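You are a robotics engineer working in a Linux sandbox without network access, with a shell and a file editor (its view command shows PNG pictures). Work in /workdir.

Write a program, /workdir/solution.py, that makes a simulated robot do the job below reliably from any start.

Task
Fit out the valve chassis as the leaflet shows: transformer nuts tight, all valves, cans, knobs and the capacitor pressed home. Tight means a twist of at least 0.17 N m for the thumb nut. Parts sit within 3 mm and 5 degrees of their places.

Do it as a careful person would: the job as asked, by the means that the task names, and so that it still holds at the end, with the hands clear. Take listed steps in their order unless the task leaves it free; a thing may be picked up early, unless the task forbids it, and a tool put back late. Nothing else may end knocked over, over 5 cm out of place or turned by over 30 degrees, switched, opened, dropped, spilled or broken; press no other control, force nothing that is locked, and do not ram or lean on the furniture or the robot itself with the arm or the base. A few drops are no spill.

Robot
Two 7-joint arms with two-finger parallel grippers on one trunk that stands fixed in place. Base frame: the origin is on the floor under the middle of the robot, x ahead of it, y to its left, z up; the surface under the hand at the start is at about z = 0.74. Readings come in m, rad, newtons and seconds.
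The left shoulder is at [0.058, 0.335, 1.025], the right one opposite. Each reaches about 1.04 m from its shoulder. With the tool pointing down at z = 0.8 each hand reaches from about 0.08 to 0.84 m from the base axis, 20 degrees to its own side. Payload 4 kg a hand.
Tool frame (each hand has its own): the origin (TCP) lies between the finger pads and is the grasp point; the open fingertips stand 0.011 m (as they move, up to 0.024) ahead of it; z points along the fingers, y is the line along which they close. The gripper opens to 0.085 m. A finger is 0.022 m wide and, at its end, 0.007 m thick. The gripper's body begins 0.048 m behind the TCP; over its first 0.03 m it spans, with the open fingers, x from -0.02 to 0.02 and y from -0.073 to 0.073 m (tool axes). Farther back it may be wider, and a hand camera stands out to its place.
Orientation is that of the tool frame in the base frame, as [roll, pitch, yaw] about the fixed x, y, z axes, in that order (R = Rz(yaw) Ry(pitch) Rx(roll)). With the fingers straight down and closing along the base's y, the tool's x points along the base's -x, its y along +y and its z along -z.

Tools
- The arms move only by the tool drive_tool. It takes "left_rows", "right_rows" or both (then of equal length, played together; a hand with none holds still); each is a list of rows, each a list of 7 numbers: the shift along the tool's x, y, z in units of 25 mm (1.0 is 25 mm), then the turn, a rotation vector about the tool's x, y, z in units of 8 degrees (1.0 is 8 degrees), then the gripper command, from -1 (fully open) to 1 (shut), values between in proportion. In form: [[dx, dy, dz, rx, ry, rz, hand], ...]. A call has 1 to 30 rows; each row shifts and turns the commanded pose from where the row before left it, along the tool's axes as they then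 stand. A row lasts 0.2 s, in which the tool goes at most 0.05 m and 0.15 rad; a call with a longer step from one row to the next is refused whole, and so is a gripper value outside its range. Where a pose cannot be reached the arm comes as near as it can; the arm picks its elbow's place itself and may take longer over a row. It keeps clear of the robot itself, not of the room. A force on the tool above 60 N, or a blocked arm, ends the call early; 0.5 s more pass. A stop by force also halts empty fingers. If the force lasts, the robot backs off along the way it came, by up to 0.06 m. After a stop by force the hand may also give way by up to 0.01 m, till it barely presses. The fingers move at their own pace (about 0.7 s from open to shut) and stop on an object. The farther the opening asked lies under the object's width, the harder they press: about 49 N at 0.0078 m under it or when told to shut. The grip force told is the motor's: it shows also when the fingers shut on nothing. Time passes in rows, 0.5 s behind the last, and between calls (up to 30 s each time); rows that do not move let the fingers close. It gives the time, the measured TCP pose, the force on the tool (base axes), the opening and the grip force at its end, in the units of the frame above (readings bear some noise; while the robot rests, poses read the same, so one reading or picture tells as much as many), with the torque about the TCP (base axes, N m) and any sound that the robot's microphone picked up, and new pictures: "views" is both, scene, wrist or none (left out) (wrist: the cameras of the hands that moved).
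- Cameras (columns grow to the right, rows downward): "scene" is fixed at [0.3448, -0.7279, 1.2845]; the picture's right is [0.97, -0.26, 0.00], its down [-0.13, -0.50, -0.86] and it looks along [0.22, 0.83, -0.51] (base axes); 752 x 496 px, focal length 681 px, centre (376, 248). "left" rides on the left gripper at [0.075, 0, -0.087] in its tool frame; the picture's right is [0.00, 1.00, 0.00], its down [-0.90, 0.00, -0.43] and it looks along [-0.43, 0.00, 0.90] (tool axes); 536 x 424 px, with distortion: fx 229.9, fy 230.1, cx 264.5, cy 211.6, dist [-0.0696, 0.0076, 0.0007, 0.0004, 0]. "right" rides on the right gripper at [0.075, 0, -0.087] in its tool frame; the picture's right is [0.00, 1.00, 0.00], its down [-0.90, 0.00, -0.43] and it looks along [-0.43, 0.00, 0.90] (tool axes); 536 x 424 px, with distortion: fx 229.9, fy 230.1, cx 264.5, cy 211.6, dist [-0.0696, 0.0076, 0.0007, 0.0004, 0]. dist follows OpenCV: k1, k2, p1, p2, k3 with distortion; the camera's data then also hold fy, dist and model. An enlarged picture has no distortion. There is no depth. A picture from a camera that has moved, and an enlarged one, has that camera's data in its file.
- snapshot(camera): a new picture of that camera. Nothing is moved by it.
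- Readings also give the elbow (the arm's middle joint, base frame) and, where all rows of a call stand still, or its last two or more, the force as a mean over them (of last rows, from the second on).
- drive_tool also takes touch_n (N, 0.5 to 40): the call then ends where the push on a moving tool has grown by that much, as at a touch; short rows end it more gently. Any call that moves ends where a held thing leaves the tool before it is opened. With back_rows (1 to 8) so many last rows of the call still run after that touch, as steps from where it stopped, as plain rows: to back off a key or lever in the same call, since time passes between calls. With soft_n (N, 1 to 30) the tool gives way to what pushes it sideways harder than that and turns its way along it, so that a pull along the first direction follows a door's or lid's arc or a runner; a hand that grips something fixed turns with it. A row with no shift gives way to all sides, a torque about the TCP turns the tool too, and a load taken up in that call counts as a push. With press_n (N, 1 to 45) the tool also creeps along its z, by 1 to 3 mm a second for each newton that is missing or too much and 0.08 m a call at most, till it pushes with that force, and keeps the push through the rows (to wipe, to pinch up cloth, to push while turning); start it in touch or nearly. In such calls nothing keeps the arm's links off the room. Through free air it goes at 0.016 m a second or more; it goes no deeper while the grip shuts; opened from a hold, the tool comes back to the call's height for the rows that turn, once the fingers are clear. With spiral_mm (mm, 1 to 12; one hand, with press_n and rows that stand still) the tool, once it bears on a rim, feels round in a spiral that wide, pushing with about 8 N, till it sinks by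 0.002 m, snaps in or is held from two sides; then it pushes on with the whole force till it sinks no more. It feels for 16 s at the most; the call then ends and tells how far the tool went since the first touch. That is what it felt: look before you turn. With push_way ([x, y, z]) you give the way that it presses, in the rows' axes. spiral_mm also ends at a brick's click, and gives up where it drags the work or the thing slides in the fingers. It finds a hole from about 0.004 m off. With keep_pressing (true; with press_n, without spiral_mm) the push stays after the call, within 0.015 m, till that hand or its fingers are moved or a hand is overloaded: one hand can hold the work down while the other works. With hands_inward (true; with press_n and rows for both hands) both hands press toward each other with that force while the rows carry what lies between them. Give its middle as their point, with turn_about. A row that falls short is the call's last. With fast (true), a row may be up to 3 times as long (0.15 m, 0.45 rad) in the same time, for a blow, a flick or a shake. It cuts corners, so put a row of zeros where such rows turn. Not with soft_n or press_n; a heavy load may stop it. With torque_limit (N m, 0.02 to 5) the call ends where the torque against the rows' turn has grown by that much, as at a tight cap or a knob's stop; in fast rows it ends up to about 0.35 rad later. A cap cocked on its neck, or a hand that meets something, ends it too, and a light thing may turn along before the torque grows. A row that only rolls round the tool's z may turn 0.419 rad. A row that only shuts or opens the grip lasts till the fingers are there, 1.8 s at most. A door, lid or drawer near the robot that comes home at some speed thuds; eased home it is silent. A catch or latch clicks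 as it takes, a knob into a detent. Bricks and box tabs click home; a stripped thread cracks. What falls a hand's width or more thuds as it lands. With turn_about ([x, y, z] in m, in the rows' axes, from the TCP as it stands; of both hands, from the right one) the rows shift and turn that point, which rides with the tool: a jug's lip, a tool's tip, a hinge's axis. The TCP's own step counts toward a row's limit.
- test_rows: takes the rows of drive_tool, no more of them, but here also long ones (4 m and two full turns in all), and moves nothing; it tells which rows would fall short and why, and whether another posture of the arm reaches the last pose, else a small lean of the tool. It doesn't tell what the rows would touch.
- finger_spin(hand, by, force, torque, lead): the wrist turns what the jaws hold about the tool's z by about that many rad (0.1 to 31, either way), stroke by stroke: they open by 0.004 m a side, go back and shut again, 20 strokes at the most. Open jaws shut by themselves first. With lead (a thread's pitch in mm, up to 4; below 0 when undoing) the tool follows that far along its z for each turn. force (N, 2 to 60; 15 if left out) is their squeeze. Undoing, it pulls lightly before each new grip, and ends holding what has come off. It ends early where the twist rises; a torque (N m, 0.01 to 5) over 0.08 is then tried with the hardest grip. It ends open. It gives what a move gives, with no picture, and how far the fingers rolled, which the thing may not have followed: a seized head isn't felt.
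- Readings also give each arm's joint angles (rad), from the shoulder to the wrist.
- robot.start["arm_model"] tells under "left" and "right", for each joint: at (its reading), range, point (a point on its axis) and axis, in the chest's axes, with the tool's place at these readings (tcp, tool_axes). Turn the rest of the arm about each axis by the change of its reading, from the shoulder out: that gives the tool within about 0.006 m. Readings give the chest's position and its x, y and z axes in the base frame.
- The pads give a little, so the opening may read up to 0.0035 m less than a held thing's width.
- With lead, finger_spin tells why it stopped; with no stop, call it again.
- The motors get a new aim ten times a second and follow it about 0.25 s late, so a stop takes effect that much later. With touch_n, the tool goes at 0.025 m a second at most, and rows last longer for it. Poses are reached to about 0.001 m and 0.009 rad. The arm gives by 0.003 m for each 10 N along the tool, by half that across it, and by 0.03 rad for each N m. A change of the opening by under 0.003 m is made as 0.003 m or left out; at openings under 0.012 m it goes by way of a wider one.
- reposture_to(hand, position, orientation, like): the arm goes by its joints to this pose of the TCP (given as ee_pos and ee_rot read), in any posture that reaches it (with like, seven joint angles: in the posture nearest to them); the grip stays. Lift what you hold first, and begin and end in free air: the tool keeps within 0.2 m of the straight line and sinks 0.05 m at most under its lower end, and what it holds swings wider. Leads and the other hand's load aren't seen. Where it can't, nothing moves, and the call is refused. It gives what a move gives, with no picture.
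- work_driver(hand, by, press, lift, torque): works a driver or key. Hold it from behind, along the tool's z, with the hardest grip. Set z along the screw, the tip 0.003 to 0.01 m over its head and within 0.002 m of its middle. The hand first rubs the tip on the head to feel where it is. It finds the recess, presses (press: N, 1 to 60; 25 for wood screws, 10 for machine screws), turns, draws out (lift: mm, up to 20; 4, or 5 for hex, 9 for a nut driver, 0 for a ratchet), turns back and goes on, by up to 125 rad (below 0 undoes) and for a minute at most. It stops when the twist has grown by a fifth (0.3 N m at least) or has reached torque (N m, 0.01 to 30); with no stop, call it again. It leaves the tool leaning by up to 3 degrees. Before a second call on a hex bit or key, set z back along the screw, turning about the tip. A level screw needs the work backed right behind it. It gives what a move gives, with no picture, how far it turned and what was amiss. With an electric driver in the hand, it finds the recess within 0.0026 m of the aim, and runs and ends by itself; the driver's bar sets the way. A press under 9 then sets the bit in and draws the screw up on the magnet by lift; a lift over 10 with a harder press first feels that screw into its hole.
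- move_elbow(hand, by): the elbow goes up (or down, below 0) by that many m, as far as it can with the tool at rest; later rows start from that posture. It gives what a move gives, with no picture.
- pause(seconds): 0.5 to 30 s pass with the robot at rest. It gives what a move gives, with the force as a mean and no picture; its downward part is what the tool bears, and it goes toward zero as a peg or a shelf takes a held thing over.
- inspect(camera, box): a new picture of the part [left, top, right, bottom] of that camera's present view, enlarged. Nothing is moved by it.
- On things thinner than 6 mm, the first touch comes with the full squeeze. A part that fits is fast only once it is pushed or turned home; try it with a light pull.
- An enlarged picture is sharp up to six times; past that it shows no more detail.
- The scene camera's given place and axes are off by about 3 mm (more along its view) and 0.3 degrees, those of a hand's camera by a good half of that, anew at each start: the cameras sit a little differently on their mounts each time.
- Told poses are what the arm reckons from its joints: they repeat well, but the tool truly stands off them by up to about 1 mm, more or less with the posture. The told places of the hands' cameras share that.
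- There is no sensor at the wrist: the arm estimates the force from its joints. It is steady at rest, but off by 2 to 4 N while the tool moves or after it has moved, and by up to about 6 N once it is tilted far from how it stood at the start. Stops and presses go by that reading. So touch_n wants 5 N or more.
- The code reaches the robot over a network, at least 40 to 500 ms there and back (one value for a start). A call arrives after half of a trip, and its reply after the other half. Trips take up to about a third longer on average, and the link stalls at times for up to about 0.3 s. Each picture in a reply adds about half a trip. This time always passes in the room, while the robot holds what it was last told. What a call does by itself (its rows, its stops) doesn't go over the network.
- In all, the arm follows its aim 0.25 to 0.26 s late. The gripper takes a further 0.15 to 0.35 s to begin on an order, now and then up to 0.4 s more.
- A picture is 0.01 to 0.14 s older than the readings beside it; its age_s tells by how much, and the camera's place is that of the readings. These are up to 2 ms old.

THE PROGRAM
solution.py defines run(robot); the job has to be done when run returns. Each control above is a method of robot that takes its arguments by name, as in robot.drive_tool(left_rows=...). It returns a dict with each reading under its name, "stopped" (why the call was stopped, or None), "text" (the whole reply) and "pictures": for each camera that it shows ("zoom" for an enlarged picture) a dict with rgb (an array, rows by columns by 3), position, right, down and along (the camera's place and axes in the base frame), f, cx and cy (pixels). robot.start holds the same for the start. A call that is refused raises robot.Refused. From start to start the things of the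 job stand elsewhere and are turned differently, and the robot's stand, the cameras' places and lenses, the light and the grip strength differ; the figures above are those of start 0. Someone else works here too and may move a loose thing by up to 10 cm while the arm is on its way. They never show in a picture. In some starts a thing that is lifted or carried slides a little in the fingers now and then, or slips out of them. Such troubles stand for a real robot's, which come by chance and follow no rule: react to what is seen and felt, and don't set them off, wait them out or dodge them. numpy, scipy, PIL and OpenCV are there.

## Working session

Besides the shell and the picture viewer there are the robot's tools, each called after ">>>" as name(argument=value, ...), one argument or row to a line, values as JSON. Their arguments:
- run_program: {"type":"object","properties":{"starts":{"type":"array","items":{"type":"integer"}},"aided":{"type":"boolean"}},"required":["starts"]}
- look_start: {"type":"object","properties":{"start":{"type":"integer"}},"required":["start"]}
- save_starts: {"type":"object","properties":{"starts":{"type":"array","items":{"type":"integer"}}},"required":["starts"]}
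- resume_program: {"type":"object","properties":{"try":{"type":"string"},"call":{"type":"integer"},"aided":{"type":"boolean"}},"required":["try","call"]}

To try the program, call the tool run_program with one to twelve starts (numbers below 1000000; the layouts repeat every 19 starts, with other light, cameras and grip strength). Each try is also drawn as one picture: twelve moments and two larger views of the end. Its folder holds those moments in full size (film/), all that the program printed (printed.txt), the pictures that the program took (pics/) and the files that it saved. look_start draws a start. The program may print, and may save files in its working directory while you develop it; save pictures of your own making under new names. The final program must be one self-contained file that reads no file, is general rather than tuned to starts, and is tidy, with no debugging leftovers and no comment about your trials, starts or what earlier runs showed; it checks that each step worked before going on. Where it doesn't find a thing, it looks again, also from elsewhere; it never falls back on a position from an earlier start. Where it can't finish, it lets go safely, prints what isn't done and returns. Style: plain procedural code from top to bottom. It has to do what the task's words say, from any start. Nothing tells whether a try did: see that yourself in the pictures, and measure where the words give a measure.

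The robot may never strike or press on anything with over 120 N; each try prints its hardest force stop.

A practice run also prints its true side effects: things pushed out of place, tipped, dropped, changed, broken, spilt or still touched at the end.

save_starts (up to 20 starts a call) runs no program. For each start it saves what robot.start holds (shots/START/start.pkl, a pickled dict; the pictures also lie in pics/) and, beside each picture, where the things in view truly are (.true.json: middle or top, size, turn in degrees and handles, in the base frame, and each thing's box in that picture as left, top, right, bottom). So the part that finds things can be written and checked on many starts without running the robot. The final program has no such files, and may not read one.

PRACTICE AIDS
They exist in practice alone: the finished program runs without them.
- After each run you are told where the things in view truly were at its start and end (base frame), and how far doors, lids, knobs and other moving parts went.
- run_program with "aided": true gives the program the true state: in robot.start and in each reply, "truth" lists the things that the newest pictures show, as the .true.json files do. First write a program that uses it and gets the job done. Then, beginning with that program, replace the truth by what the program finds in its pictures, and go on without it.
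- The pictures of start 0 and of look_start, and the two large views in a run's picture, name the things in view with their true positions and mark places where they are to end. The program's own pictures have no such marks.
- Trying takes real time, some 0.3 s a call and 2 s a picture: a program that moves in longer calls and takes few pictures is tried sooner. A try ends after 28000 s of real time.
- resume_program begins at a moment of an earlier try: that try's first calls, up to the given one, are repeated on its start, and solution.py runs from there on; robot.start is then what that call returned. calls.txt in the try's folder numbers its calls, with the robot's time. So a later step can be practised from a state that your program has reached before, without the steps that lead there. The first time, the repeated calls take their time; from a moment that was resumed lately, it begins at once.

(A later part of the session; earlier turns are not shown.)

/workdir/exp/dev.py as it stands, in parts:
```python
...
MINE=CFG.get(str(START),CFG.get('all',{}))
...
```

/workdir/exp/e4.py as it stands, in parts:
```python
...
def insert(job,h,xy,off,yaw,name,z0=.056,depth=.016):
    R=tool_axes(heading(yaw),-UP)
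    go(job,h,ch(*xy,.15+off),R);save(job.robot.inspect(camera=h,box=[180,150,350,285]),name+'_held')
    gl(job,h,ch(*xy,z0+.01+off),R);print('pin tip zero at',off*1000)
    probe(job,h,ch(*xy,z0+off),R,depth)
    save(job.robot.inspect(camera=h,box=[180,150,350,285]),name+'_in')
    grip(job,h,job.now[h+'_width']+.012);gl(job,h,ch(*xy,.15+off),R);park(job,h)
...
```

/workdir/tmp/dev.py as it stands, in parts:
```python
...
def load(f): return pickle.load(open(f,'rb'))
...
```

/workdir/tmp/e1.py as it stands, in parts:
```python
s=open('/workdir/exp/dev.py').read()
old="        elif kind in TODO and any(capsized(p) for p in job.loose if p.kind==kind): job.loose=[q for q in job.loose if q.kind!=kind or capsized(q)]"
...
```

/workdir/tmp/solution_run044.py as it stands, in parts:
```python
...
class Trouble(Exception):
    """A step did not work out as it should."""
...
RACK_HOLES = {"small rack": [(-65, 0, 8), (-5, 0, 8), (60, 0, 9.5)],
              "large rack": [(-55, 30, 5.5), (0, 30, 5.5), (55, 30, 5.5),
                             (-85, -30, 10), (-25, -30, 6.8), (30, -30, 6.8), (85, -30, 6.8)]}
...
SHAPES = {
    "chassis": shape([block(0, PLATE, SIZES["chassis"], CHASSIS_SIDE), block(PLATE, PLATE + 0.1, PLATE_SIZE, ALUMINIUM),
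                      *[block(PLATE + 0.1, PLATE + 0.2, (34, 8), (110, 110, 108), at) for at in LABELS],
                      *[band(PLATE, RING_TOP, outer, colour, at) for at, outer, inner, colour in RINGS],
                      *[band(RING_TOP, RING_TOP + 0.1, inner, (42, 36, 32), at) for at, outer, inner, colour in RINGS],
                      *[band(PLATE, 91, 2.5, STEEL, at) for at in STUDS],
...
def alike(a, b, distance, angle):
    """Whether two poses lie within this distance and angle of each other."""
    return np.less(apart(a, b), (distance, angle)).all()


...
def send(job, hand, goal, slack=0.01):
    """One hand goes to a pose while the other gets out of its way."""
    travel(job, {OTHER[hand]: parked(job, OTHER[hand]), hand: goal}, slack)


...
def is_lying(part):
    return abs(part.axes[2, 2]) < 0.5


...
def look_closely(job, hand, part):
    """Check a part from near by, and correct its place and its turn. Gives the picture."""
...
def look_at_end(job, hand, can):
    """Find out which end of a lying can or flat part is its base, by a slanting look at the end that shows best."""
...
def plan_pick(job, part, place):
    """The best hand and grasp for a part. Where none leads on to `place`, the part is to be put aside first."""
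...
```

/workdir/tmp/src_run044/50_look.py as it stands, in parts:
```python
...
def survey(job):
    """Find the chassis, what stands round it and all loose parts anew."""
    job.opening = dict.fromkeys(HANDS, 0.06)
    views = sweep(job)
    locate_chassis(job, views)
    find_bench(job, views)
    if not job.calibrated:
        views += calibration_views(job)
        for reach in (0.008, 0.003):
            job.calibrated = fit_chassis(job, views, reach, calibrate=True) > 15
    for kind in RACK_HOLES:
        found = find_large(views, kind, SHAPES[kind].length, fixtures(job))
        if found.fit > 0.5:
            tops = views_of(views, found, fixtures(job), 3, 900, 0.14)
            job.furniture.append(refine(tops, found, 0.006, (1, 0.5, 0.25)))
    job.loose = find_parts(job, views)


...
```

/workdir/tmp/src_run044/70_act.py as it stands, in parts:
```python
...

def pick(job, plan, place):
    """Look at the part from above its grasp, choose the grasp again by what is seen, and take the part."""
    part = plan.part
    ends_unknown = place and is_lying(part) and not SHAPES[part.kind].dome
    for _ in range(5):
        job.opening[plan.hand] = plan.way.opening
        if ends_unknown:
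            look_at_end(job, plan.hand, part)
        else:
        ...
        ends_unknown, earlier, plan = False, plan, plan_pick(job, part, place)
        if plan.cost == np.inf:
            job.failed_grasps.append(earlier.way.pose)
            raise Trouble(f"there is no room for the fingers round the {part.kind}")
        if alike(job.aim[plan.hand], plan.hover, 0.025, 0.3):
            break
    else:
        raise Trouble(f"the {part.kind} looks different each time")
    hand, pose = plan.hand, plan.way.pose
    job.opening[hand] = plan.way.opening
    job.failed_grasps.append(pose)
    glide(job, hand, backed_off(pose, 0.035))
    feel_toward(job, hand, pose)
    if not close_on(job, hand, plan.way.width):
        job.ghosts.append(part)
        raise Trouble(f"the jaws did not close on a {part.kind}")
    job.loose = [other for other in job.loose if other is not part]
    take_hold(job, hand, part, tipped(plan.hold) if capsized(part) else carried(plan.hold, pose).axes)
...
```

```bash
cd /workdir && pkill -f racks.py; python3 - <<'E'
p='/workdir/src/50_look.py';s=open(p).read()
s=s.replace('''    """Find the chassis, what stands round it and all loose parts anew."""
''','''    """Find the chassis, what stands round it and all loose parts anew.

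    The large rack is found before the small one, which would also fit onto a half of it."""
''').replace('    for kind in RACK_HOLES:\n','    for kind in ("large rack", "small rack"):\n')
open(p,'w').write(s)
E
./build.sh; sed -n 124,202p runs/044_start420/calls.txt | awk '{printf "%s:%s:%s ",$1,$2,substr($4,1,6)} NR%10==0{print ""}'; echo; python3 - <<'E'
import cv2,numpy as np
L=[]
for n in (146,149,162,219):
    im=cv2.imread(f'/workdir/runs/044_start420/pics/{n:03d}_zoom.png');cv2.putText(im,str(n),(3,16),0,.6,(0,255,255),2);L.append(cv2.resize(im,(536,424)))
cv2.imwrite('/workdir/tmp/m.png',np.vstack([np.hstack(L[i:i+2]) for i in (0,2)]))
E
```

```text
124:593.9:inspec 125:595.9:drive_ 126:598.5:drive_ 127:600.1:drive_ 128:602.2:drive_ 129:606.2:drive_ 130:608.8:drive_ 131:611.8:drive_ 132:613.6:drive_ 133:615.0:drive_ 
134:616.3:drive_ 135:621.2:drive_ 136:621.6:inspec 137:622.8:drive_ 138:624.2:drive_ 139:626.2:drive_ 140:628.0:drive_ 141:629.5:drive_ 142:630.7:drive_ 143:631.7:drive_ 
144:633.9:drive_ 145:635.8:drive_ 146:637.2:drive_ 147:638.5:drive_ 148:639.5:drive_ 149:641.5:drive_ 150:643.3:drive_ 151:644.7:drive_ 152:648.0:drive_ 153:649.5:drive_ 
154:651.3:drive_ 155:652.9:drive_ 156:654.5:drive_ 157:655.7:drive_ 158:657.6:drive_ 159:662.0:drive_ 160:663.4:drive_ 161:665.0:drive_ 162:668.0:drive_ 163:668.3:inspec 
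164:668.8:inspec 165:671.7:drive_ 166:672.0:inspec 167:672.5:inspec 168:674.6:drive_ 169:674.9:inspec 170:675.4:inspec 171:677.4:drive_ 172:677.8:inspec 173:678.3:inspec 
174:680.9:drive_ 175:681.3:inspec 176:681.8:inspec 177:683.6:drive_ 178:683.9:inspec 179:684.5:inspec 180:687.3:drive_ 181:687.6:inspec 182:688.1:inspec 183:690.7:drive_ 
184:691.0:inspec 185:691.6:inspec 186:693.4:drive_ 187:693.8:inspec 188:694.3:inspec 189:725.2:drive_ 190:725.6:inspec 191:727.5:drive_ 192:729.8:drive_ 193:731.2:drive_ 
194:732.7:drive_ 195:733.7:drive_ 196:736.5:drive_ 197:738.0:drive_ 198:739.8:drive_ 199:741.6:drive_ 200:745.7:drive_ 201:746.1:inspec 202:748.1:drive_ 
```

View /workdir/tmp/m.png

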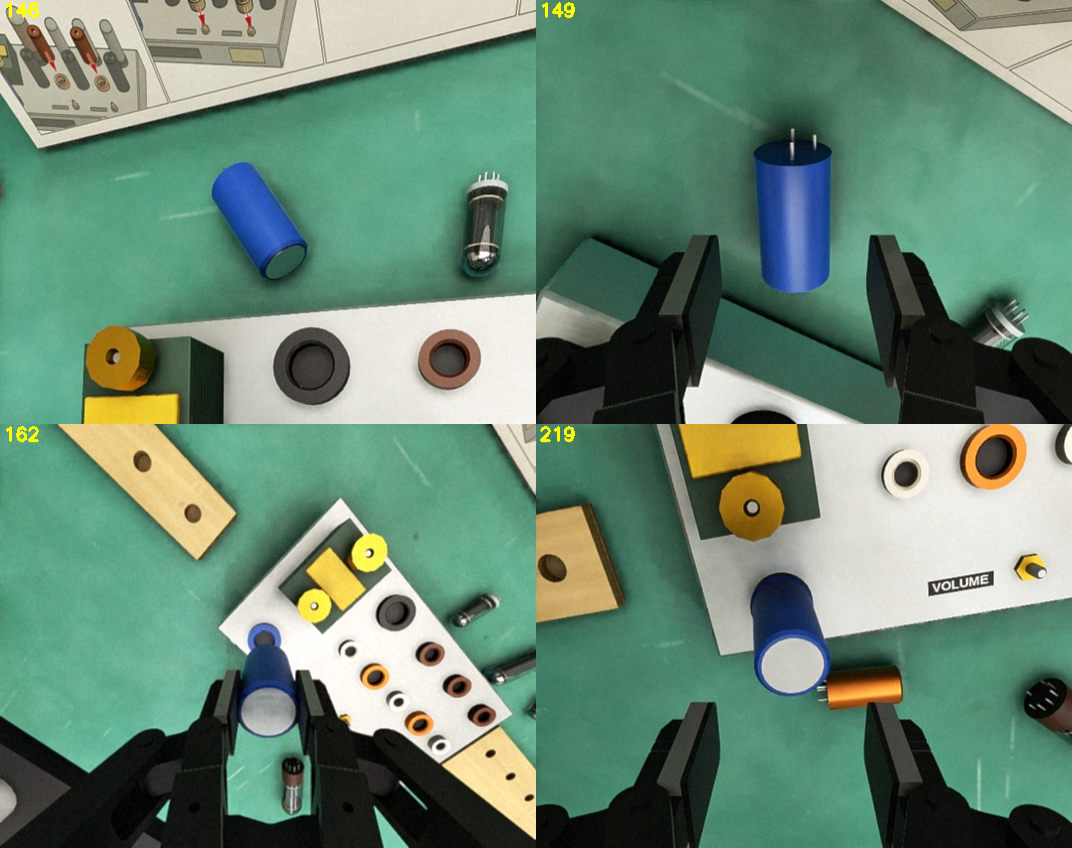

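```bash
cd /workdir
python3 - <<'E'
import glob,json,numpy as np,cv2
L=[]
for s in (411,405):
    d=f'/workdir/runs/043_start{s}'
    calls=[l.split() for l in open(d+'/calls.txt')]
    ins=[c for c in calls if 'inspect' in c]
    fs=sorted(glob.glob(d+'/pics/*_zoom.json'),key=lambda f:int(f.split('/')[-1].split('_')[0]))
    rows=[(int(c[0]),f,json.load(open(f))) for c,f in zip(ins,fs)]
    rows=[r for r in rows if r[2]['position'][2]<1.03]
    for i in range(len(rows)-4):
        if rows[i+4][0]-rows[i][0]<=13 and (i+5>=len(rows) or rows[i+5][0]-rows[i+4][0]>5):
            print(s)
            for n,f,k in rows[i:i+5]:
                print('  ',n,f.split('/')[-1][:3],np.round(k['position'],3),np.round(k['along'],2))
                im=cv2.imread(f[:-4]+'png');im=cv2.resize(im,(268,212),interpolation=cv2.INTER_AREA);cv2.putText(im,f'{s} {n}',(3,16),0,.5,(0,255,255),1);L.append(im)
cv2.imwrite('/workdir/tmp/m.png',np.vstack([np.hstack(L[i:i+5]) for i in range(0,len(L),5)]))
E
```

```text
411
   181 210 [ 0.836 -0.198  0.919] [-0.42  0.21 -0.88]
   183 212 [ 0.763 -0.159  0.934] [-0.18  0.01 -0.98]
   185 214 [ 0.837 -0.2    0.919] [-0.42  0.21 -0.88]
   187 216 [ 0.763 -0.158  0.934] [-0.18  0.01 -0.98]
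   189 218 [ 0.837 -0.2    0.918] [-0.42  0.21 -0.88]
411
   219 249 [ 0.836 -0.2    0.92 ] [-0.42  0.21 -0.88]
   221 251 [ 0.764 -0.159  0.934] [-0.18  0.01 -0.98]
   223 253 [ 0.837 -0.198  0.92 ] [-0.42  0.2  -0.88]
   225 255 [ 0.764 -0.16   0.934] [-0.18  0.01 -0.98]
   227 257 [ 0.837 -0.199  0.92 ] [-0.42  0.2  -0.89]
405
   393 431 [0.568 0.176 0.96 ] [-0.49  0.28 -0.83]
   395 433 [0.516 0.399 0.925] [-0.01 -0.43 -0.9 ]
   397 435 [0.63  0.313 0.89 ] [-0.65  0.03 -0.76]
   399 437 [0.518 0.391 0.925] [-0.02 -0.43 -0.9 ]
   401 439 [0.629 0.313 0.891] [-0.65  0.02 -0.76]
```

View /workdir/tmp/m.png

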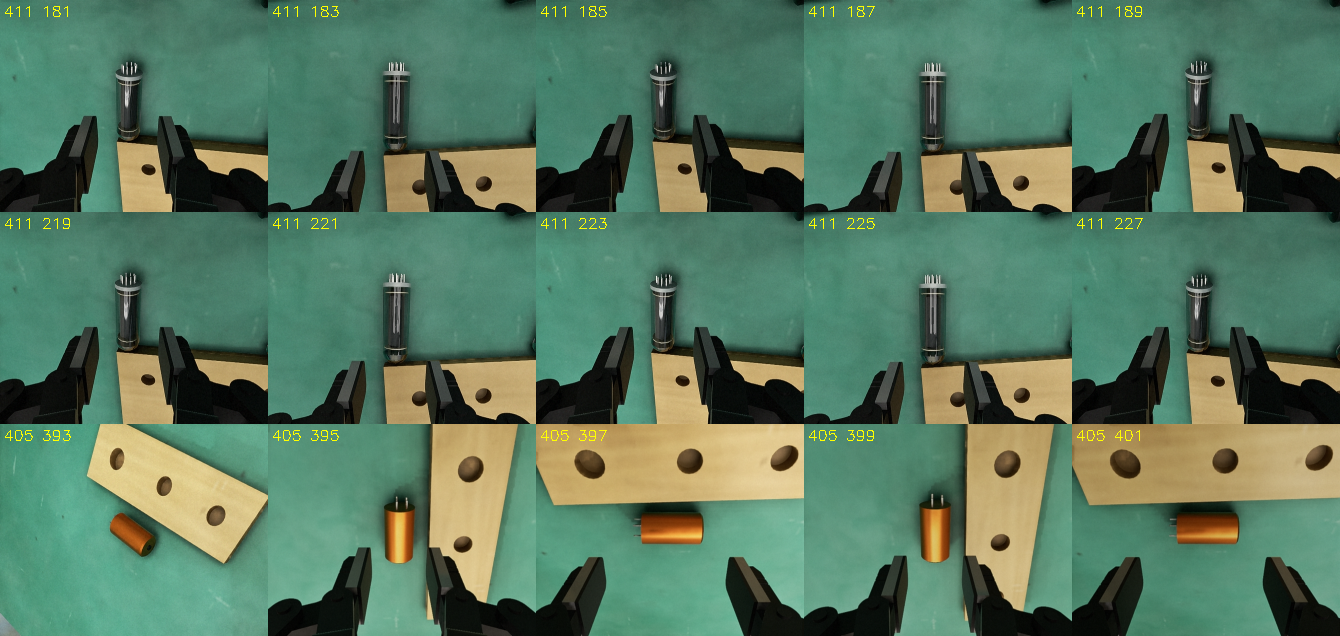

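```bash
cd /workdir && python3 - <<'E'
p='/workdir/src/70_act.py';s=open(p).read()
old=s[s.index('def pick(job, plan, place):'):s.index('    hand, pose = plan.hand, plan.way.pose\n')]
new='''def settle_grasp(job, plan, place):
    """Look at a part from above its grasp and choose the grasp again, till the choice or what is seen stays the same.

    It gives the last plan, with the hand over that grasp."""
    part = plan.part
    ends_unknown = place and is_lying(part) and not SHAPES[part.kind].dome
    for looks in range(5):
        job.opening[plan.hand], centre, axis = plan.way.opening, part.centre, part.axes[:, 2]
        if ends_unknown:
            look_at_end(job, plan.hand, part)
        else:
            send(job, plan.hand, plan.hover)
            look_closely(job, plan.hand, part)
        ends_unknown, earlier, plan = False, plan, plan_pick(job, part, place)
        if plan.cost == np.inf:
            job.failed_grasps.append(earlier.way.pose)
            raise Trouble(f"there is no room for the fingers round the {part.kind}")
        if alike(job.aim[plan.hand], plan.hover, 0.025, 0.3):
            return plan
        if looks >= 2 and np.linalg.norm(part.centre - centre) < 0.004 and part.axes[:, 2] @ axis > 0.99:
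            job.opening[plan.hand] = plan.way.opening
            send(job, plan.hand, plan.hover)
            return plan
    job.failed_grasps.append(plan.way.pose)
    raise Trouble(f"the {part.kind} looks different each time")


def pick(job, plan, place):
    """Take a part, by the grasp that proves best from near by. Gives the plan that was followed."""
    plan = settle_grasp(job, plan, place)
'''
s=s.replace(old,new).replace('    hand, pose = plan.hand, plan.way.pose\n','    hand, part, pose = plan.hand, plan.part, plan.way.pose\n')
open(p,'w').write(s)
E
grep -n -A22 "^def pick" src/70_act.py; sed -n 80,140p exp/dev.py | cut -c1-200; echo '{"411":{"steps":[5,6,7]},"392":{"steps":[5,6,7]},"405":{"steps":[14,15]},"386":{"steps":[14,15]}}' > exp/cfg.json; ./build.sh src/90_run.py exp/dev.py; awk 'length>120' src/*.py | wc -l
```

```text
69:def pick(job, plan, place):
70-    """Take a part, by the grasp that proves best from near by. Gives the plan that was followed."""
71-    plan = settle_grasp(job, plan, place)
72-    hand, part, pose = plan.hand, plan.part, plan.way.pose
73-    job.opening[hand] = plan.way.opening
74-    job.failed_grasps.append(pose)
75-    glide(job, hand, backed_off(pose, 0.035))
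76-    feel_toward(job, hand, pose)
77-    if not close_on(job, hand, plan.way.width):
78-        job.ghosts.append(part)
79-        raise Trouble(f"the jaws did not close on a {part.kind}")
80-    job.loose = [other for other in job.loose if other is not part]
81-    take_hold(job, hand, part, tipped(plan.hold) if capsized(part) else carried(plan.hold, pose).axes)
82-    return plan
83-
84-
85-def nudge(job, part):
86-    """Draw a hemmed-in part toward the open, with the shut fingertips lightly on top of it."""
87-    hand, pose, shift = plan_nudge(job, part)
88-    job.opening[hand] = 0.0
89-    send(job, hand, shifted(pose, 0.06 * UP))
90-    if glide(job, hand, shifted(pose, -0.008 * UP), touch_n=6) and height_above(job, hand, pose) < 0.008:
91-        touching = shifted(job.aim[hand], -0.003 * UP)
    def press_home(job,hand,home):
        set_grip(job,hand,job.now[hand+'_width']+MINE['loose'])
        if job.now[hand+'_grip_force']<5: log('loose too loose');job.fitted+=STEPS;raise Trouble('test')
        _ph(job,hand,home)
_run=run
def run(robot):
    try: _run(Spy(robot))
    except Exception: traceback.print_exc(limit=-4,file=LOG);LOG.flush();raise
    log('END real',round(time.time()-T0))
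0
```

```bash
cd /workdir && python3 - <<'E'
p='/workdir/exp/dev.py';s=open(p).read()
s=s.replace('_run=run\n','''if MINE.get('swing'):
    _sg,_ef=settle_grasp,effort
    def settle_grasp(job,plan,place):
        global effort
        effort=lambda job,hand,*poses:_ef(job,hand,*poses)+3*(len(poses)==3 and alike(job.aim[hand],poses[1],0.025,0.3))
        try: return _sg(job,plan,place)
        finally: effort=_ef
_run=run
''')
open(p,'w').write(s)
E
echo '{"411":{"steps":[5,6,7]},"392":{"steps":[5,6,7]},"405":{"steps":[14,15]},"401":{"steps":[0,3,4,8,11,14,16],"swing":1},"402":{"steps":[0,3,4,8,11,14,16],"swing":1},"413":{"steps":[0,3,5,8,11,14,16],"swing":1}}' > exp/cfg.json; ./build.sh src/90_run.py exp/dev.py
```

```text
(no output)
```

>>> run_program(
  starts=[411,392,405,401,402,413],
  aided=true,
)

```text
start 411: the program ran to its end; ended at 239 s after 102 calls; force stops 0; side effects: none; picture: runs/045_start411/film.png
truly, at the start (base frame, m): valve chassis middle [0.572, 0.131, 0.785], turned -177.0 degrees; mains transformer middle [0.788, 0.356, 0.758], turned 110.0 degrees; small valve middle [0.736, -0.289, 0.749], turned 76.0 degrees; small valve middle [0.554, -0.338, 0.749], turned 111.0 degrees; small valve middle [0.639, -0.394, 0.749], turned 68.0 degrees; tall valve middle [0.748, -0.158, 0.751], turned 88.0 degrees; tall valve middle [0.524, -0.056, 0.751], turned -135.0 degrees; tall valve middle [0.757, -0.231, 0.751], turned -101.0 degrees; large valve middle [0.735, -0.071, 0.755], turned 133.0 degrees; copper coil can middle [0.852, 0.515, 0.753], turned 22.0 degrees; copper coil can middle [0.883, 0.42, 0.753], turned 122.0 degrees; smoothing capacitor middle [0.469, 0.473, 0.755], turned -167.0 degrees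; screening can middle [0.492, -0.156, 0.753], turned 68.0 degrees; screening can middle [0.797, -0.412, 0.753], turned 60.0 degrees; screening can middle [0.84, -0.277, 0.753], turned -81.0 degrees; control knob middle [0.696, 0.461, 0.749], turned 106.0 degrees
truly, at the end (base frame, m): valve chassis middle [0.572, 0.131, 0.785], turned -177.0 degrees; mains transformer middle [0.788, 0.356, 0.758], turned 110.0 degrees; small valve middle [0.736, -0.289, 0.749], turned 76.0 degrees; small valve middle [0.554, -0.338, 0.749], turned 111.0 degrees; small valve middle [0.639, -0.394, 0.749], turned 68.0 degrees; tall valve middle [0.455, 0.073, 0.824], turned -94.0 degrees; tall valve middle [0.555, 0.078, 0.824], turned -94.0 degrees; tall valve middle [0.505, 0.075, 0.824], turned -95.0 degrees; large valve middle [0.735, -0.071, 0.755], turned 133.0 degrees; copper coil can middle [0.852, 0.515, 0.753], turned 22.0 degrees; copper coil can middle [0.883, 0.42, 0.753], turned 122.0 degrees; smoothing capacitor middle [0.469, 0.473, 0.755], turned -167.0 degrees; screening can middle [0.492, -0.156, 0.753], turned 68.0 degrees; screening can middle [0.797, -0.412, 0.753], turned 60.0 degrees; screening can middle [0.84, -0.277, 0.753], turned -81.0 degrees; control knob middle [0.696, 0.461, 0.749], turned 106.0 degrees

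start 392: the program ran to its end; ended at 273 s after 137 calls; force stops 0; side effects: none; picture: runs/045_start392/film.png
truly, at the start (base frame, m): valve chassis middle [0.572, 0.131, 0.785], turned -177.0 degrees; mains transformer middle [0.788, 0.356, 0.758], turned 110.0 degrees; small valve middle [0.736, -0.289, 0.749], turned 76.0 degrees; small valve middle [0.554, -0.338, 0.749], turned 111.0 degrees; small valve middle [0.639, -0.394, 0.749], turned 68.0 degrees; tall valve middle [0.748, -0.158, 0.751], turned 88.0 degrees; tall valve middle [0.524, -0.056, 0.751], turned -135.0 degrees; tall valve middle [0.757, -0.231, 0.751], turned -101.0 degrees; large valve middle [0.735, -0.071, 0.755], turned 133.0 degrees; copper coil can middle [0.852, 0.515, 0.753], turned 22.0 degrees; copper coil can middle [0.883, 0.42, 0.753], turned 122.0 degrees; smoothing capacitor middle [0.469, 0.473, 0.755], turned -167.0 degrees; screening can middle [0.492, -0.156, 0.753], turned 68.0 degrees; screening can middle [0.797, -0.412, 0.753], turned 60.0 degrees; screening can middle [0.84, -0.277, 0.753], turned -81.0 degrees; control knob middle [0.696, 0.461, 0.749], turned 106.0 degrees
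truly, at the end (base frame, m): valve chassis middle [0.572, 0.131, 0.785], turned -177.0 degrees; mains transformer middle [0.788, 0.356, 0.758], turned 110.0 degrees; small valve middle [0.736, -0.289, 0.749], turned 76.0 degrees; small valve middle [0.554, -0.338, 0.749], turned 111.0 degrees; small valve middle [0.639, -0.394, 0.749], turned 68.0 degrees; tall valve middle [0.455, 0.073, 0.824], turned -83.0 degrees; tall valve middle [0.555, 0.078, 0.824], turned -95.0 degrees; tall valve middle [0.505, 0.076, 0.824], turned -95.0 degrees; large valve middle [0.735, -0.071, 0.755], turned 133.0 degrees; copper coil can middle [0.852, 0.515, 0.753], turned 22.0 degrees; copper coil can middle [0.883, 0.42, 0.753], turned 122.0 degrees; smoothing capacitor middle [0.469, 0.473, 0.755], turned -167.0 degrees; screening can middle [0.492, -0.156, 0.753], turned 68.0 degrees; screening can middle [0.797, -0.412, 0.753], turned 60.0 degrees; screening can middle [0.84, -0.277, 0.753], turned -81.0 degrees; control knob middle [0.696, 0.461, 0.749], turned 106.0 degrees
Setback: the tall valve looks different each time.

start 405: the program ran to its end; ended at 199 s after 85 calls; force stops 0; side effects: none; picture: runs/045_start405/film.png
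truly, at the start (base frame, m): valve chassis middle [0.519, 0.024, 0.785], turned -3.0 degrees; mains transformer middle [0.846, 0.338, 0.758], turned 90.0 degrees; small valve middle [0.659, -0.169, 0.749], turned 101.0 degrees; small valve middle [0.477, -0.116, 0.749], turned -175.0 degrees; small valve middle [0.495, -0.217, 0.749], turned -42.0 degrees; tall valve middle [0.593, -0.461, 0.751], turned 32.0 degrees; tall valve middle [0.699, -0.427, 0.751], turned -139.0 degrees; tall valve middle [0.495, -0.27, 0.751], turned 145.0 degrees; large valve middle [0.769, -0.176, 0.755], turned 27.0 degrees; copper coil can middle [0.514, 0.315, 0.753], turned 88.0 degrees; copper coil can middle [0.485, 0.185, 0.753], turned 57.0 degrees; smoothing capacitor middle [0.371, 0.236, 0.755], turned -135.0 degrees; screening can middle [0.831, -0.334, 0.753], turned -48.0 degrees; screening can middle [0.717, -0.306, 0.753], turned 161.0 degrees; screening can middle [0.738, -0.08, 0.753], turned 157.0 degrees; control knob middle [0.769, 0.009, 0.749], turned -29.0 degrees
truly, at the end (base frame, m): valve chassis middle [0.519, 0.024, 0.785], turned -3.0 degrees; mains transformer middle [0.846, 0.338, 0.758], turned 90.0 degrees; small valve middle [0.659, -0.169, 0.749], turned 101.0 degrees; small valve middle [0.477, -0.116, 0.749], turned -175.0 degrees; small valve middle [0.495, -0.217, 0.749], turned -42.0 degrees; tall valve middle [0.593, -0.461, 0.751], turned 32.0 degrees; tall valve middle [0.699, -0.427, 0.751], turned -139.0 degrees; tall valve middle [0.495, -0.27, 0.751], turned 145.0 degrees; large valve middle [0.769, -0.176, 0.755], turned 27.0 degrees; copper coil can middle [0.598, 0.017, 0.816], turned 119.0 degrees; copper coil can middle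 [0.518, 0.022, 0.816], turned 132.0 degrees; smoothing capacitor middle [0.371, 0.236, 0.755], turned -135.0 degrees; screening can middle [0.831, -0.334, 0.753], turned -48.0 degrees; screening can middle [0.717, -0.306, 0.753], turned 161.0 degrees; screening can middle [0.738, -0.08, 0.753], turned 157.0 degrees; control knob middle [0.769, 0.009, 0.749], turned -29.0 degrees

start 401: the program ran to its end; ended at 432 s after 214 calls; force stops 0; side effects: none; picture: runs/045_start401/film.png
truly, at the start (base frame, m): valve chassis middle [0.59, 0.1, 0.785], turned -90.0 degrees; mains transformer middle [0.681, 0.383, 0.758], turned -94.0 degrees; small valve middle [0.414, -0.037, 0.749], turned 122.0 degrees; small valve middle [0.717, 0.057, 0.749], turned 85.0 degrees; small valve middle [0.721, -0.113, 0.749], turned 119.0 degrees; tall valve middle [0.719, -0.041, 0.751], turned 75.0 degrees; tall valve middle [0.64, -0.393, 0.751], turned -79.0 degrees; tall valve middle [0.746, -0.206, 0.751], turned 93.0 degrees; large valve middle [0.404, 0.023, 0.755], turned 138.0 degrees; copper coil can middle [0.656, 0.458, 0.753], turned -173.0 degrees; copper coil can middle [0.458, 0.171, 0.753], turned 87.0 degrees; smoothing capacitor middle [0.734, 0.177, 0.755], turned 32.0 degrees; screening can middle [0.4, -0.341, 0.753], turned -150.0 degrees; screening can middle [0.825, -0.268, 0.753], turned 0.0 degrees; screening can middle [0.81, -0.137, 0.753], turned -41.0 degrees; control knob middle [0.547, 0.592, 0.749], turned -58.0 degrees
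truly, at the end (base frame, m): valve chassis middle [0.59, 0.1, 0.785], turned -90.0 degrees; mains transformer middle [0.616, 0.207, 0.804], turned -90.0 degrees; small valve middle [0.588, 0.14, 0.813], turned -82.0 degrees; small valve middle [0.717, 0.057, 0.749], turned 85.0 degrees; small valve middle [0.721, -0.113, 0.749], turned 119.0 degrees; tall valve middle [0.719, -0.041, 0.751], turned 75.0 degrees; tall valve middle [0.64, -0.393, 0.751], turned -79.0 degrees; tall valve middle [0.746, -0.206, 0.751], turned 93.0 degrees; large valve middle [0.641, 0.138, 0.832], turned -83.0 degrees; copper coil can middle [0.656, 0.458, 0.753], turned -173.0 degrees; copper coil can middle [0.588, 0.1, 0.816], turned 152.0 degrees; smoothing capacitor middle [0.535, 0.207, 0.82], turned 135.0 degrees; screening can middle [0.4, -0.341, 0.753], turned -150.0 degrees; screening can middle [0.588, 0.14, 0.816], turned -104.0 degrees; screening can middle [0.81, -0.137, 0.753], turned -41.0 degrees; control knob middle [0.533, 0.08, 0.799], turned -59.0 degrees

start 402: the program ran to its end; ended at 579 s after 273 calls; force stops 0; side effects: none; picture: runs/045_start402/film.png
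truly, at the start (base frame, m): valve chassis middle [0.647, -0.003, 0.785], turned -106.0 degrees; mains transformer middle [0.694, 0.471, 0.758], turned 85.0 degrees; small valve middle [0.789, -0.361, 0.749], turned 99.0 degrees; small valve middle [0.482, 0.009, 0.749], turned -173.0 degrees; small valve middle [0.72, -0.434, 0.749], turned 142.0 degrees; tall valve middle [0.506, -0.183, 0.751], turned -16.0 degrees; tall valve middle [0.75, -0.474, 0.751], turned -149.0 degrees; tall valve middle [0.75, -0.326, 0.751], turned -118.0 degrees; large valve middle [0.814, -0.461, 0.755], turned -124.0 degrees; copper coil can middle [0.715, 0.395, 0.753], turned 64.0 degrees; copper coil can middle [0.392, 0.246, 0.753], turned 61.0 degrees; smoothing capacitor middle [0.609, 0.183, 0.756], turned -66.0 degrees; screening can middle [0.447, -0.332, 0.753], turned -64.0 degrees; screening can middle [0.75, -0.225, 0.753], turned 78.0 degrees; screening can middle [0.527, -0.504, 0.753], turned -41.0 degrees; control knob middle [0.478, 0.264, 0.749], turned 0.0 degrees
truly, at the end (base frame, m): valve chassis middle [0.647, -0.003, 0.785], turned -105.0 degrees; mains transformer middle [0.701, 0.094, 0.804], turned 74.0 degrees; small valve middle [0.788, -0.337, 0.749], turned 54.0 degrees; small valve middle [0.656, 0.036, 0.813], turned -98.0 degrees; small valve middle [0.72, -0.434, 0.749], turned 142.0 degrees; tall valve middle [0.396, -0.203, 0.751], turned -163.0 degrees; tall valve middle [0.75, -0.474, 0.751], turned -149.0 degrees; tall valve middle [0.765, -0.293, 0.751], turned 60.0 degrees; large valve middle [0.707, 0.02, 0.832], turned -110.0 degrees; copper coil can middle [0.645, -0.002, 0.816], turned 135.0 degrees; copper coil can middle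 [0.392, 0.246, 0.753], turned 61.0 degrees; smoothing capacitor middle [0.624, 0.115, 0.82], turned 33.0 degrees; screening can middle [0.447, -0.332, 0.753], turned -64.0 degrees; screening can middle [0.75, -0.225, 0.753], turned 78.0 degrees; screening can middle [0.656, 0.036, 0.816], turned -120.0 degrees; control knob middle [0.587, -0.007, 0.799], turned -71.0 degrees
Setback: the other hand did not get hold of the large valve.

start 413: the program ran to its end; ended at 474 s after 221 calls; force stops 0; side effects: none; picture: runs/045_start413/film.png
truly, at the start (base frame, m): valve chassis middle [0.498, 0.107, 0.785], turned -6.0 degrees; mains transformer middle [0.477, 0.299, 0.758], turned -29.0 degrees; small valve middle [0.489, -0.059, 0.749], turned 159.0 degrees; small valve middle [0.607, -0.333, 0.749], turned 100.0 degrees; small valve middle [0.585, -0.022, 0.749], turned 64.0 degrees; tall valve middle [0.804, -0.168, 0.751], turned 87.0 degrees; tall valve middle [0.694, -0.323, 0.751], turned -87.0 degrees; tall valve middle [0.755, -0.209, 0.751], turned 13.0 degrees; large valve middle [0.798, -0.078, 0.755], turned 98.0 degrees; copper coil can middle [0.48, 0.533, 0.753], turned -143.0 degrees; copper coil can middle [0.743, 0.118, 0.753], turned 145.0 degrees; smoothing capacitor middle [0.473, 0.631, 0.755], turned 36.0 degrees; screening can middle [0.404, -0.071, 0.753], turned 169.0 degrees; screening can middle [0.699, -0.123, 0.769], turned -98.0 degrees; screening can middle [0.747, -0.004, 0.753], turned -48.0 degrees; control knob middle [0.691, 0.565, 0.749], turned 99.0 degrees
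truly, at the end (base frame, m): valve chassis middle [0.498, 0.107, 0.785], turned -6.0 degrees; mains transformer middle [0.394, 0.145, 0.804], turned 174.0 degrees; small valve middle [0.489, -0.059, 0.749], turned 159.0 degrees; small valve middle [0.585, -0.022, 0.749], turned 64.0 degrees; tall valve middle [0.804, -0.168, 0.751], turned 87.0 degrees; tall valve middle [0.524, 0.157, 0.824], turned -89.0 degrees; tall valve middle [0.755, -0.209, 0.751], turned 13.0 degrees; large valve middle [0.798, -0.078, 0.755], turned 98.0 degrees; copper coil can middle [0.498, 0.105, 0.816], turned 108.0 degrees; copper coil can middle [0.743, 0.118, 0.753], turned 145.0 degrees; smoothing capacitor middle [0.385, 0.065, 0.82], turned 150.0 degrees; screening can middle [0.404, -0.071, 0.753], turned 169.0 degrees; screening can middle [0.458, 0.11, 0.816], turned -35.0 degrees; screening can middle [0.747, -0.004, 0.753], turned -48.0 degrees; control knob middle [0.691, 0.565, 0.749], turned 99.0 degrees; control knob middle [0.512, 0.049, 0.799], turned 136.0 degrees
Setback: the coil can is no longer where it was.
```

```bash
cd /workdir && grep -B22 "TROUBLE" runs/045_start392/log.txt | grep "before\|after\|TROUBLE" | cut -c1-120; grep -A400 "TROUBLE" runs/045_start392/log.txt | grep "before\|after\|picked" | head -8 | cut -c1-200; echo; grep -B16 -A8 "TROUBLE" runs/045_start402/log.txt | sed 's/ J\[[^]]*\]//g' | cut -c1-260
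```

```text
  before tall valve [ 0.7496 -0.1572  0.751 ] ax[-1.    0.05  0.  ] fit 0.68
  after  tall valve [ 0.7528 -0.1568  0.751 ] ax[ 1.   -0.04 -0.  ] fit 0.68
  before tall valve [ 0.7528 -0.1568  0.751 ] ax[ 1.   -0.04 -0.  ] fit 0.68
  after  tall valve [ 0.7485 -0.1577  0.751 ] ax[-1.    0.04  0.  ] fit 0.68
  before tall valve [ 0.7485 -0.1577  0.751 ] ax[-1.    0.04  0.  ] fit 0.68
  after  tall valve [ 0.7525 -0.1577  0.751 ] ax[ 1.   -0.05 -0.  ] fit 0.68
  before tall valve [ 0.7525 -0.1577  0.751 ] ax[ 1.   -0.05 -0.  ] fit 0.68
  after  tall valve [ 0.7486 -0.1574  0.751 ] ax[-1.    0.04  0.  ] fit 0.68
  before tall valve [ 0.7486 -0.1574  0.751 ] ax[-1.    0.04  0.  ] fit 0.68
  after  tall valve [ 0.752  -0.1576  0.751 ] ax[ 1.   -0.04 -0.  ] fit 0.68
!!! TROUBLE the tall valve looks different each time
  before tall valve [ 0.7494 -0.1572  0.751 ] ax[-1.    0.08  0.  ] fit 0.68
  after  tall valve [ 0.7494 -0.1571  0.751 ] ax[-1.    0.05  0.  ] fit 0.68
  picked right cost 4.1 way 1.5 aside False hold tall valve [-0.0155  0.      0.0201] ax[-1. -0. -0.] fit -1.00 recv tall valve [-0.      0.      0.0238] ax[ 0.  0. -1.] fit -1.00

  before large valve [ 0.8141 -0.4623  0.7555] ax[ 0.8 -0.6  0. ] fit 0.81
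100 pick>settle_grasp>settle_grasp>look_closely>look PIC right
  after  large valve [ 0.8126 -0.4618  0.7555] ax[ 0.81 -0.59  0.  ] fit 0.81
101 231.8 pick>settle_grasp>settle_grasp>travel drive 23  R [ 0.7881 -0.4433  0.8308] F[0.9, -1.2, 1.5] w0.0452 g0.1  
102 232.6 pick drive 1  R [ 0.7941 -0.4486  0.8033] F[1.3, -0.8, 1.8] w0.0452 g0.0  
103 234.8 pick>feel_toward drive 8 {'touch_n': 10} R [ 0.7983 -0.452   0.7642] F[1.9, -1.1, 0.8] w0.0452 g0.0  
104 236.5 pick>close_on>set_grip drive 1  R [ 0.7987 -0.4523  0.7657] F[0.5, -1.0, 3.8] w0.0304 g47.8  
  picked right cost 6.8 way 0.6 aside False hold large valve [-0.0116 -0.      0.0152] ax[-0.97 -0.    0.26] fit -1.00 recv large valve [-0.0021  0.      0.0305] ax[ 0.14  0.   -0.99] fit -1.00
105 238.2 lift drive 6 {'touch_n': 9} R [ 0.7988 -0.4519  0.7892] F[0.6, -1.1, -0.3] w0.0304 g47.9  
106 245.7 hand_over>travel drive 30  R [ 0.6317 -0.2795  0.8551] F[3.3, -1.0, -0.5] w0.0304 g47.8  
107 247.2 hand_over>travel drive 5  R [ 0.6117 -0.2707  0.8205] F[0.9, -2.5, 5.2] w0.0304 g47.9  
108 251.3 hand_over>travel drive 16  L [ 0.607  -0.1746  0.8792] F[0.0, -0.6, -2.6] w0.0593 g0.3  
109 254.7 hand_over>feel_toward drive 14 {'touch_n': 10} L [ 0.6081 -0.2257  0.8393] F[0.1, 0.2, -2.7] w0.0593 g0.1  
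110 256.4 hand_over>close_on>set_grip drive 1  L [ 0.6081 -0.2255  0.8396] F[0.2, 0.1, -2.9] w0.0 g27.3  
111 257.8 hand_over>close_on>let_go>set_grip drive 1  L [ 0.608  -0.2254  0.8396] F[0.2, 0.2, -2.8] w0.0412 g0.0  
112 258.8 hand_over>close_on drive 2  L [ 0.6003 -0.1863  0.8698] F[1.2, -1.5, -2.7] w0.0412 g0.0  
!!! TROUBLE the other hand did not get hold of the large valve
113 263.9 free_hands>put_aside>travel drive 16  L [0.4415 0.4659 0.9789] F[-0.4, 0.3, 0.3] w0.0412 g0.0 R [ 0.4132 -0.1599  0.7935] F[0.1, 0.6, 3.5] w0.0304 g48.0  
114 265.4 free_hands>put_aside drive 9 {'touch_n': 7} R [ 0.4137 -0.159   0.7804] F[-0.5, -1.4, -1.0] w0.0304 g48.3 STOP ommanded pose now lies on the row's line, as far along as the tool got {'stopped in row 5 (right hand)': "the force on the tool changed by 
115 266.6 free_hands>put_aside>let_go>set_grip drive 1  R [ 0.4136 -0.1591  0.7811] F[-0.1, -0.5, 0.2] w0.0441 g0.1  
116 268.0 free_hands>put_aside>withdraw drive 4  R [ 0.4129 -0.1594  0.8314] F[1.1, -1.0, -1.0] w0.0441 g0.0  
117 271.2 survey>sweep>travel drive 9  L [0.4312 0.4798 1.0096] F[-0.2, -0.1, -0.9] w0.0604 g0.1 R [ 0.4318 -0.1259  1.0107] F[0.6, -0.6, 1.0] w0.06 g0.0  
118 survey>sweep>look PIC left
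119 survey>sweep>look PIC right
120 273.1 survey>sweep>travel drive 5  L [0.6301 0.4828 1.0102] F[-1.6, 0.7, -1.2] w0.0604 g0.1 R [ 0.6306 -0.1222  1.0109] F[-0.3, -1.0, 0.1] w0.06 g0.0  
```

```bash
cd /workdir
ls runs/045_start402/film runs/043_start402/film | tr '\n' ' '; python3 - <<'E'
import glob,pickle,numpy as np
prev={}
for f in sorted(glob.glob('/workdir/runs/045_start402/truth*.pkl')):
    t=pickle.load(open(f,'rb'))
    for x in t:
        if 'valve' in x['name'] and 'chassis' not in x['name']:
            key=(x['name'],tuple(x['centre']))
            if key not in prev:
                prev[key]=1
                if int(f[-7:-4])>40: print(f[-7:-4],x['name'],x['centre'],x.get('tilt'),x.get('turn',x.get('yaw')))
E
grep "PIC" runs/045_start402/log.txt | grep -v sweep | head -40 | awk '{printf "%s:%s ",$1,substr($2,length($2)-18)}'; echo; grep -n "PIC" runs/045_start392/log.txt | grep -v "sweep\|calib" | awk '{printf "%s ",$1}'; cat tmp/see.py
```

```text
runs/043_start402/film: 00_0s.png 01_35s.png 02_77s.png 03_101s.png 04_177s.png 05_377s.png 06_532s.png 07_666s.png 08_789s.png 09_977s.png 10_1147s.png 11_1407s.png  runs/045_start402/film: 00_0s.png 01_28s.png 02_55s.png 03_103s.png 04_132s.png 05_161s.png 06_206s.png 07_246s.png 08_313s.png 09_397s.png 10_465s.png 11_579s.png 118 small valve [0.788, -0.337, 0.749] 91 54.0
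118 tall valve [0.396, -0.203, 0.751] 91 -163.0
118 tall valve [0.765, -0.293, 0.751] 91 60.0
118 large valve [0.398, -0.149, 0.755] 91 57.0
164 large valve [0.708, 0.019, 0.912] 1 -111.0
173 large valve [0.707, 0.02, 0.832] 0 -110.0
192 small valve [0.657, 0.035, 0.918] 1 -98.0
201 small valve [0.656, 0.036, 0.813] 0 -98.0
30:ibration_views>look 32:ibration_views>look 34:ibration_views>look 36:ibration_views>look 38:p>look_closely>look 44:approach>look 51:d>look_closely>look 53:p>look_closely>look 55:p>look_closely>look 67:d>look_closely>look 69:p>look_closely>look 72:p>look_closely>look 87:approach>look 96:p>look_closely>look 98:p>look_closely>look 100:p>look_closely>look 145:p>look_closely>look 147:p>look_closely>look 150:p>look_closely>look 164:approach>look 173:p>look_closely>look 176:p>look_closely>look 178:p>look_closely>look 192:approach>look 201:d>look_closely>look 203:p>look_closely>look 205:p>look_closely>look 217:approach>look 226:d>look_closely>look 229:p>look_closely>look 231:p>look_closely>look 245:approach>look 254:p>look_closely>look 256:p>look_closely>look 258:p>look_closely>look 265:approach>look 
59:38 74:51 86:60 100:72 112:81 116:83 120:85 124:87 128:89 178:118 191:129 exec(open('/workdir/tmp/dev.py').read())
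# see.py RUN:n ... whole pictures side by side
L=[]
for a in sys.argv[1:]:
    r,n=a.split(':');p=load(f'/workdir/runs/{r}/pic{int(n):03d}.pkl');im=cv2.resize(p['rgb'],(450,356),interpolation=cv2.INTER_AREA).copy();cv2.putText(im,a[-8:],(4,16),0,.55,(255,255,0),1);L.append(im)
show(grid(L,3))
```

```bash
cd /workdir && python3 - <<'E'
import cv2,numpy as np,pickle
L=[]
for r,n in (('045_start402',96),('045_start402',100),('045_start392',83),('045_start392',85)):
    p=pickle.load(open(f'runs/{r}/pic{n:03d}.pkl','rb'));im=cv2.resize(p['rgb'][...,::-1],(450,356),interpolation=cv2.INTER_AREA).copy();cv2.putText(im,f'{r[-3:]} {n}',(4,16),0,.55,(0,255,255),1);L.append(im)
f=cv2.imread('runs/045_start402/film/07_246s.png')
L.insert(2,cv2.resize(f[100:400,200:580],(450,356),interpolation=cv2.INTER_CUBIC));L.append(0*L[0])
cv2.imwrite('tmp/m.png',np.vstack([np.hstack(L[i:i+3]) for i in (0,3)]))
E
sed -n '/^9[4-9] \|^10[0-1] /p' runs/045_start402/log.txt | sed 's/ J\[[^]]*\]//g' | cut -c1-200
```

```text
94 207.4 withdraw drive 4  L [0.6223 0.1154 0.9068] F[-1.5, 0.8, -0.3] w0.0391 g0.0  
95 210.9 pick>settle_grasp>settle_grasp>travel drive 9  L [0.4401 0.4666 0.9806] F[-0.4, 0.5, -0.5] w0.0391 g0.1 R [ 0.7894 -0.4418  0.8288] F[-0.1, -0.5, 2.4] w0.0452 g0.0  
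96 pick>settle_grasp>settle_grasp>look_closely>look PIC right
97 218.3 pick>settle_grasp>settle_grasp>travel drive 23  R [ 0.7876 -0.4433  0.8292] F[1.7, 0.2, 0.2] w0.0452 g0.0  
98 pick>settle_grasp>settle_grasp>look_closely>look PIC right
99 225.2 pick>settle_grasp>settle_grasp>travel drive 23  R [ 0.7898 -0.4428  0.8308] F[-0.3, -0.2, 0.7] w0.0452 g0.1  
100 pick>settle_grasp>settle_grasp>look_closely>look PIC right
101 231.8 pick>settle_grasp>settle_grasp>travel drive 23  R [ 0.7881 -0.4433  0.8308] F[0.9, -1.2, 1.5] w0.0452 g0.1  
```

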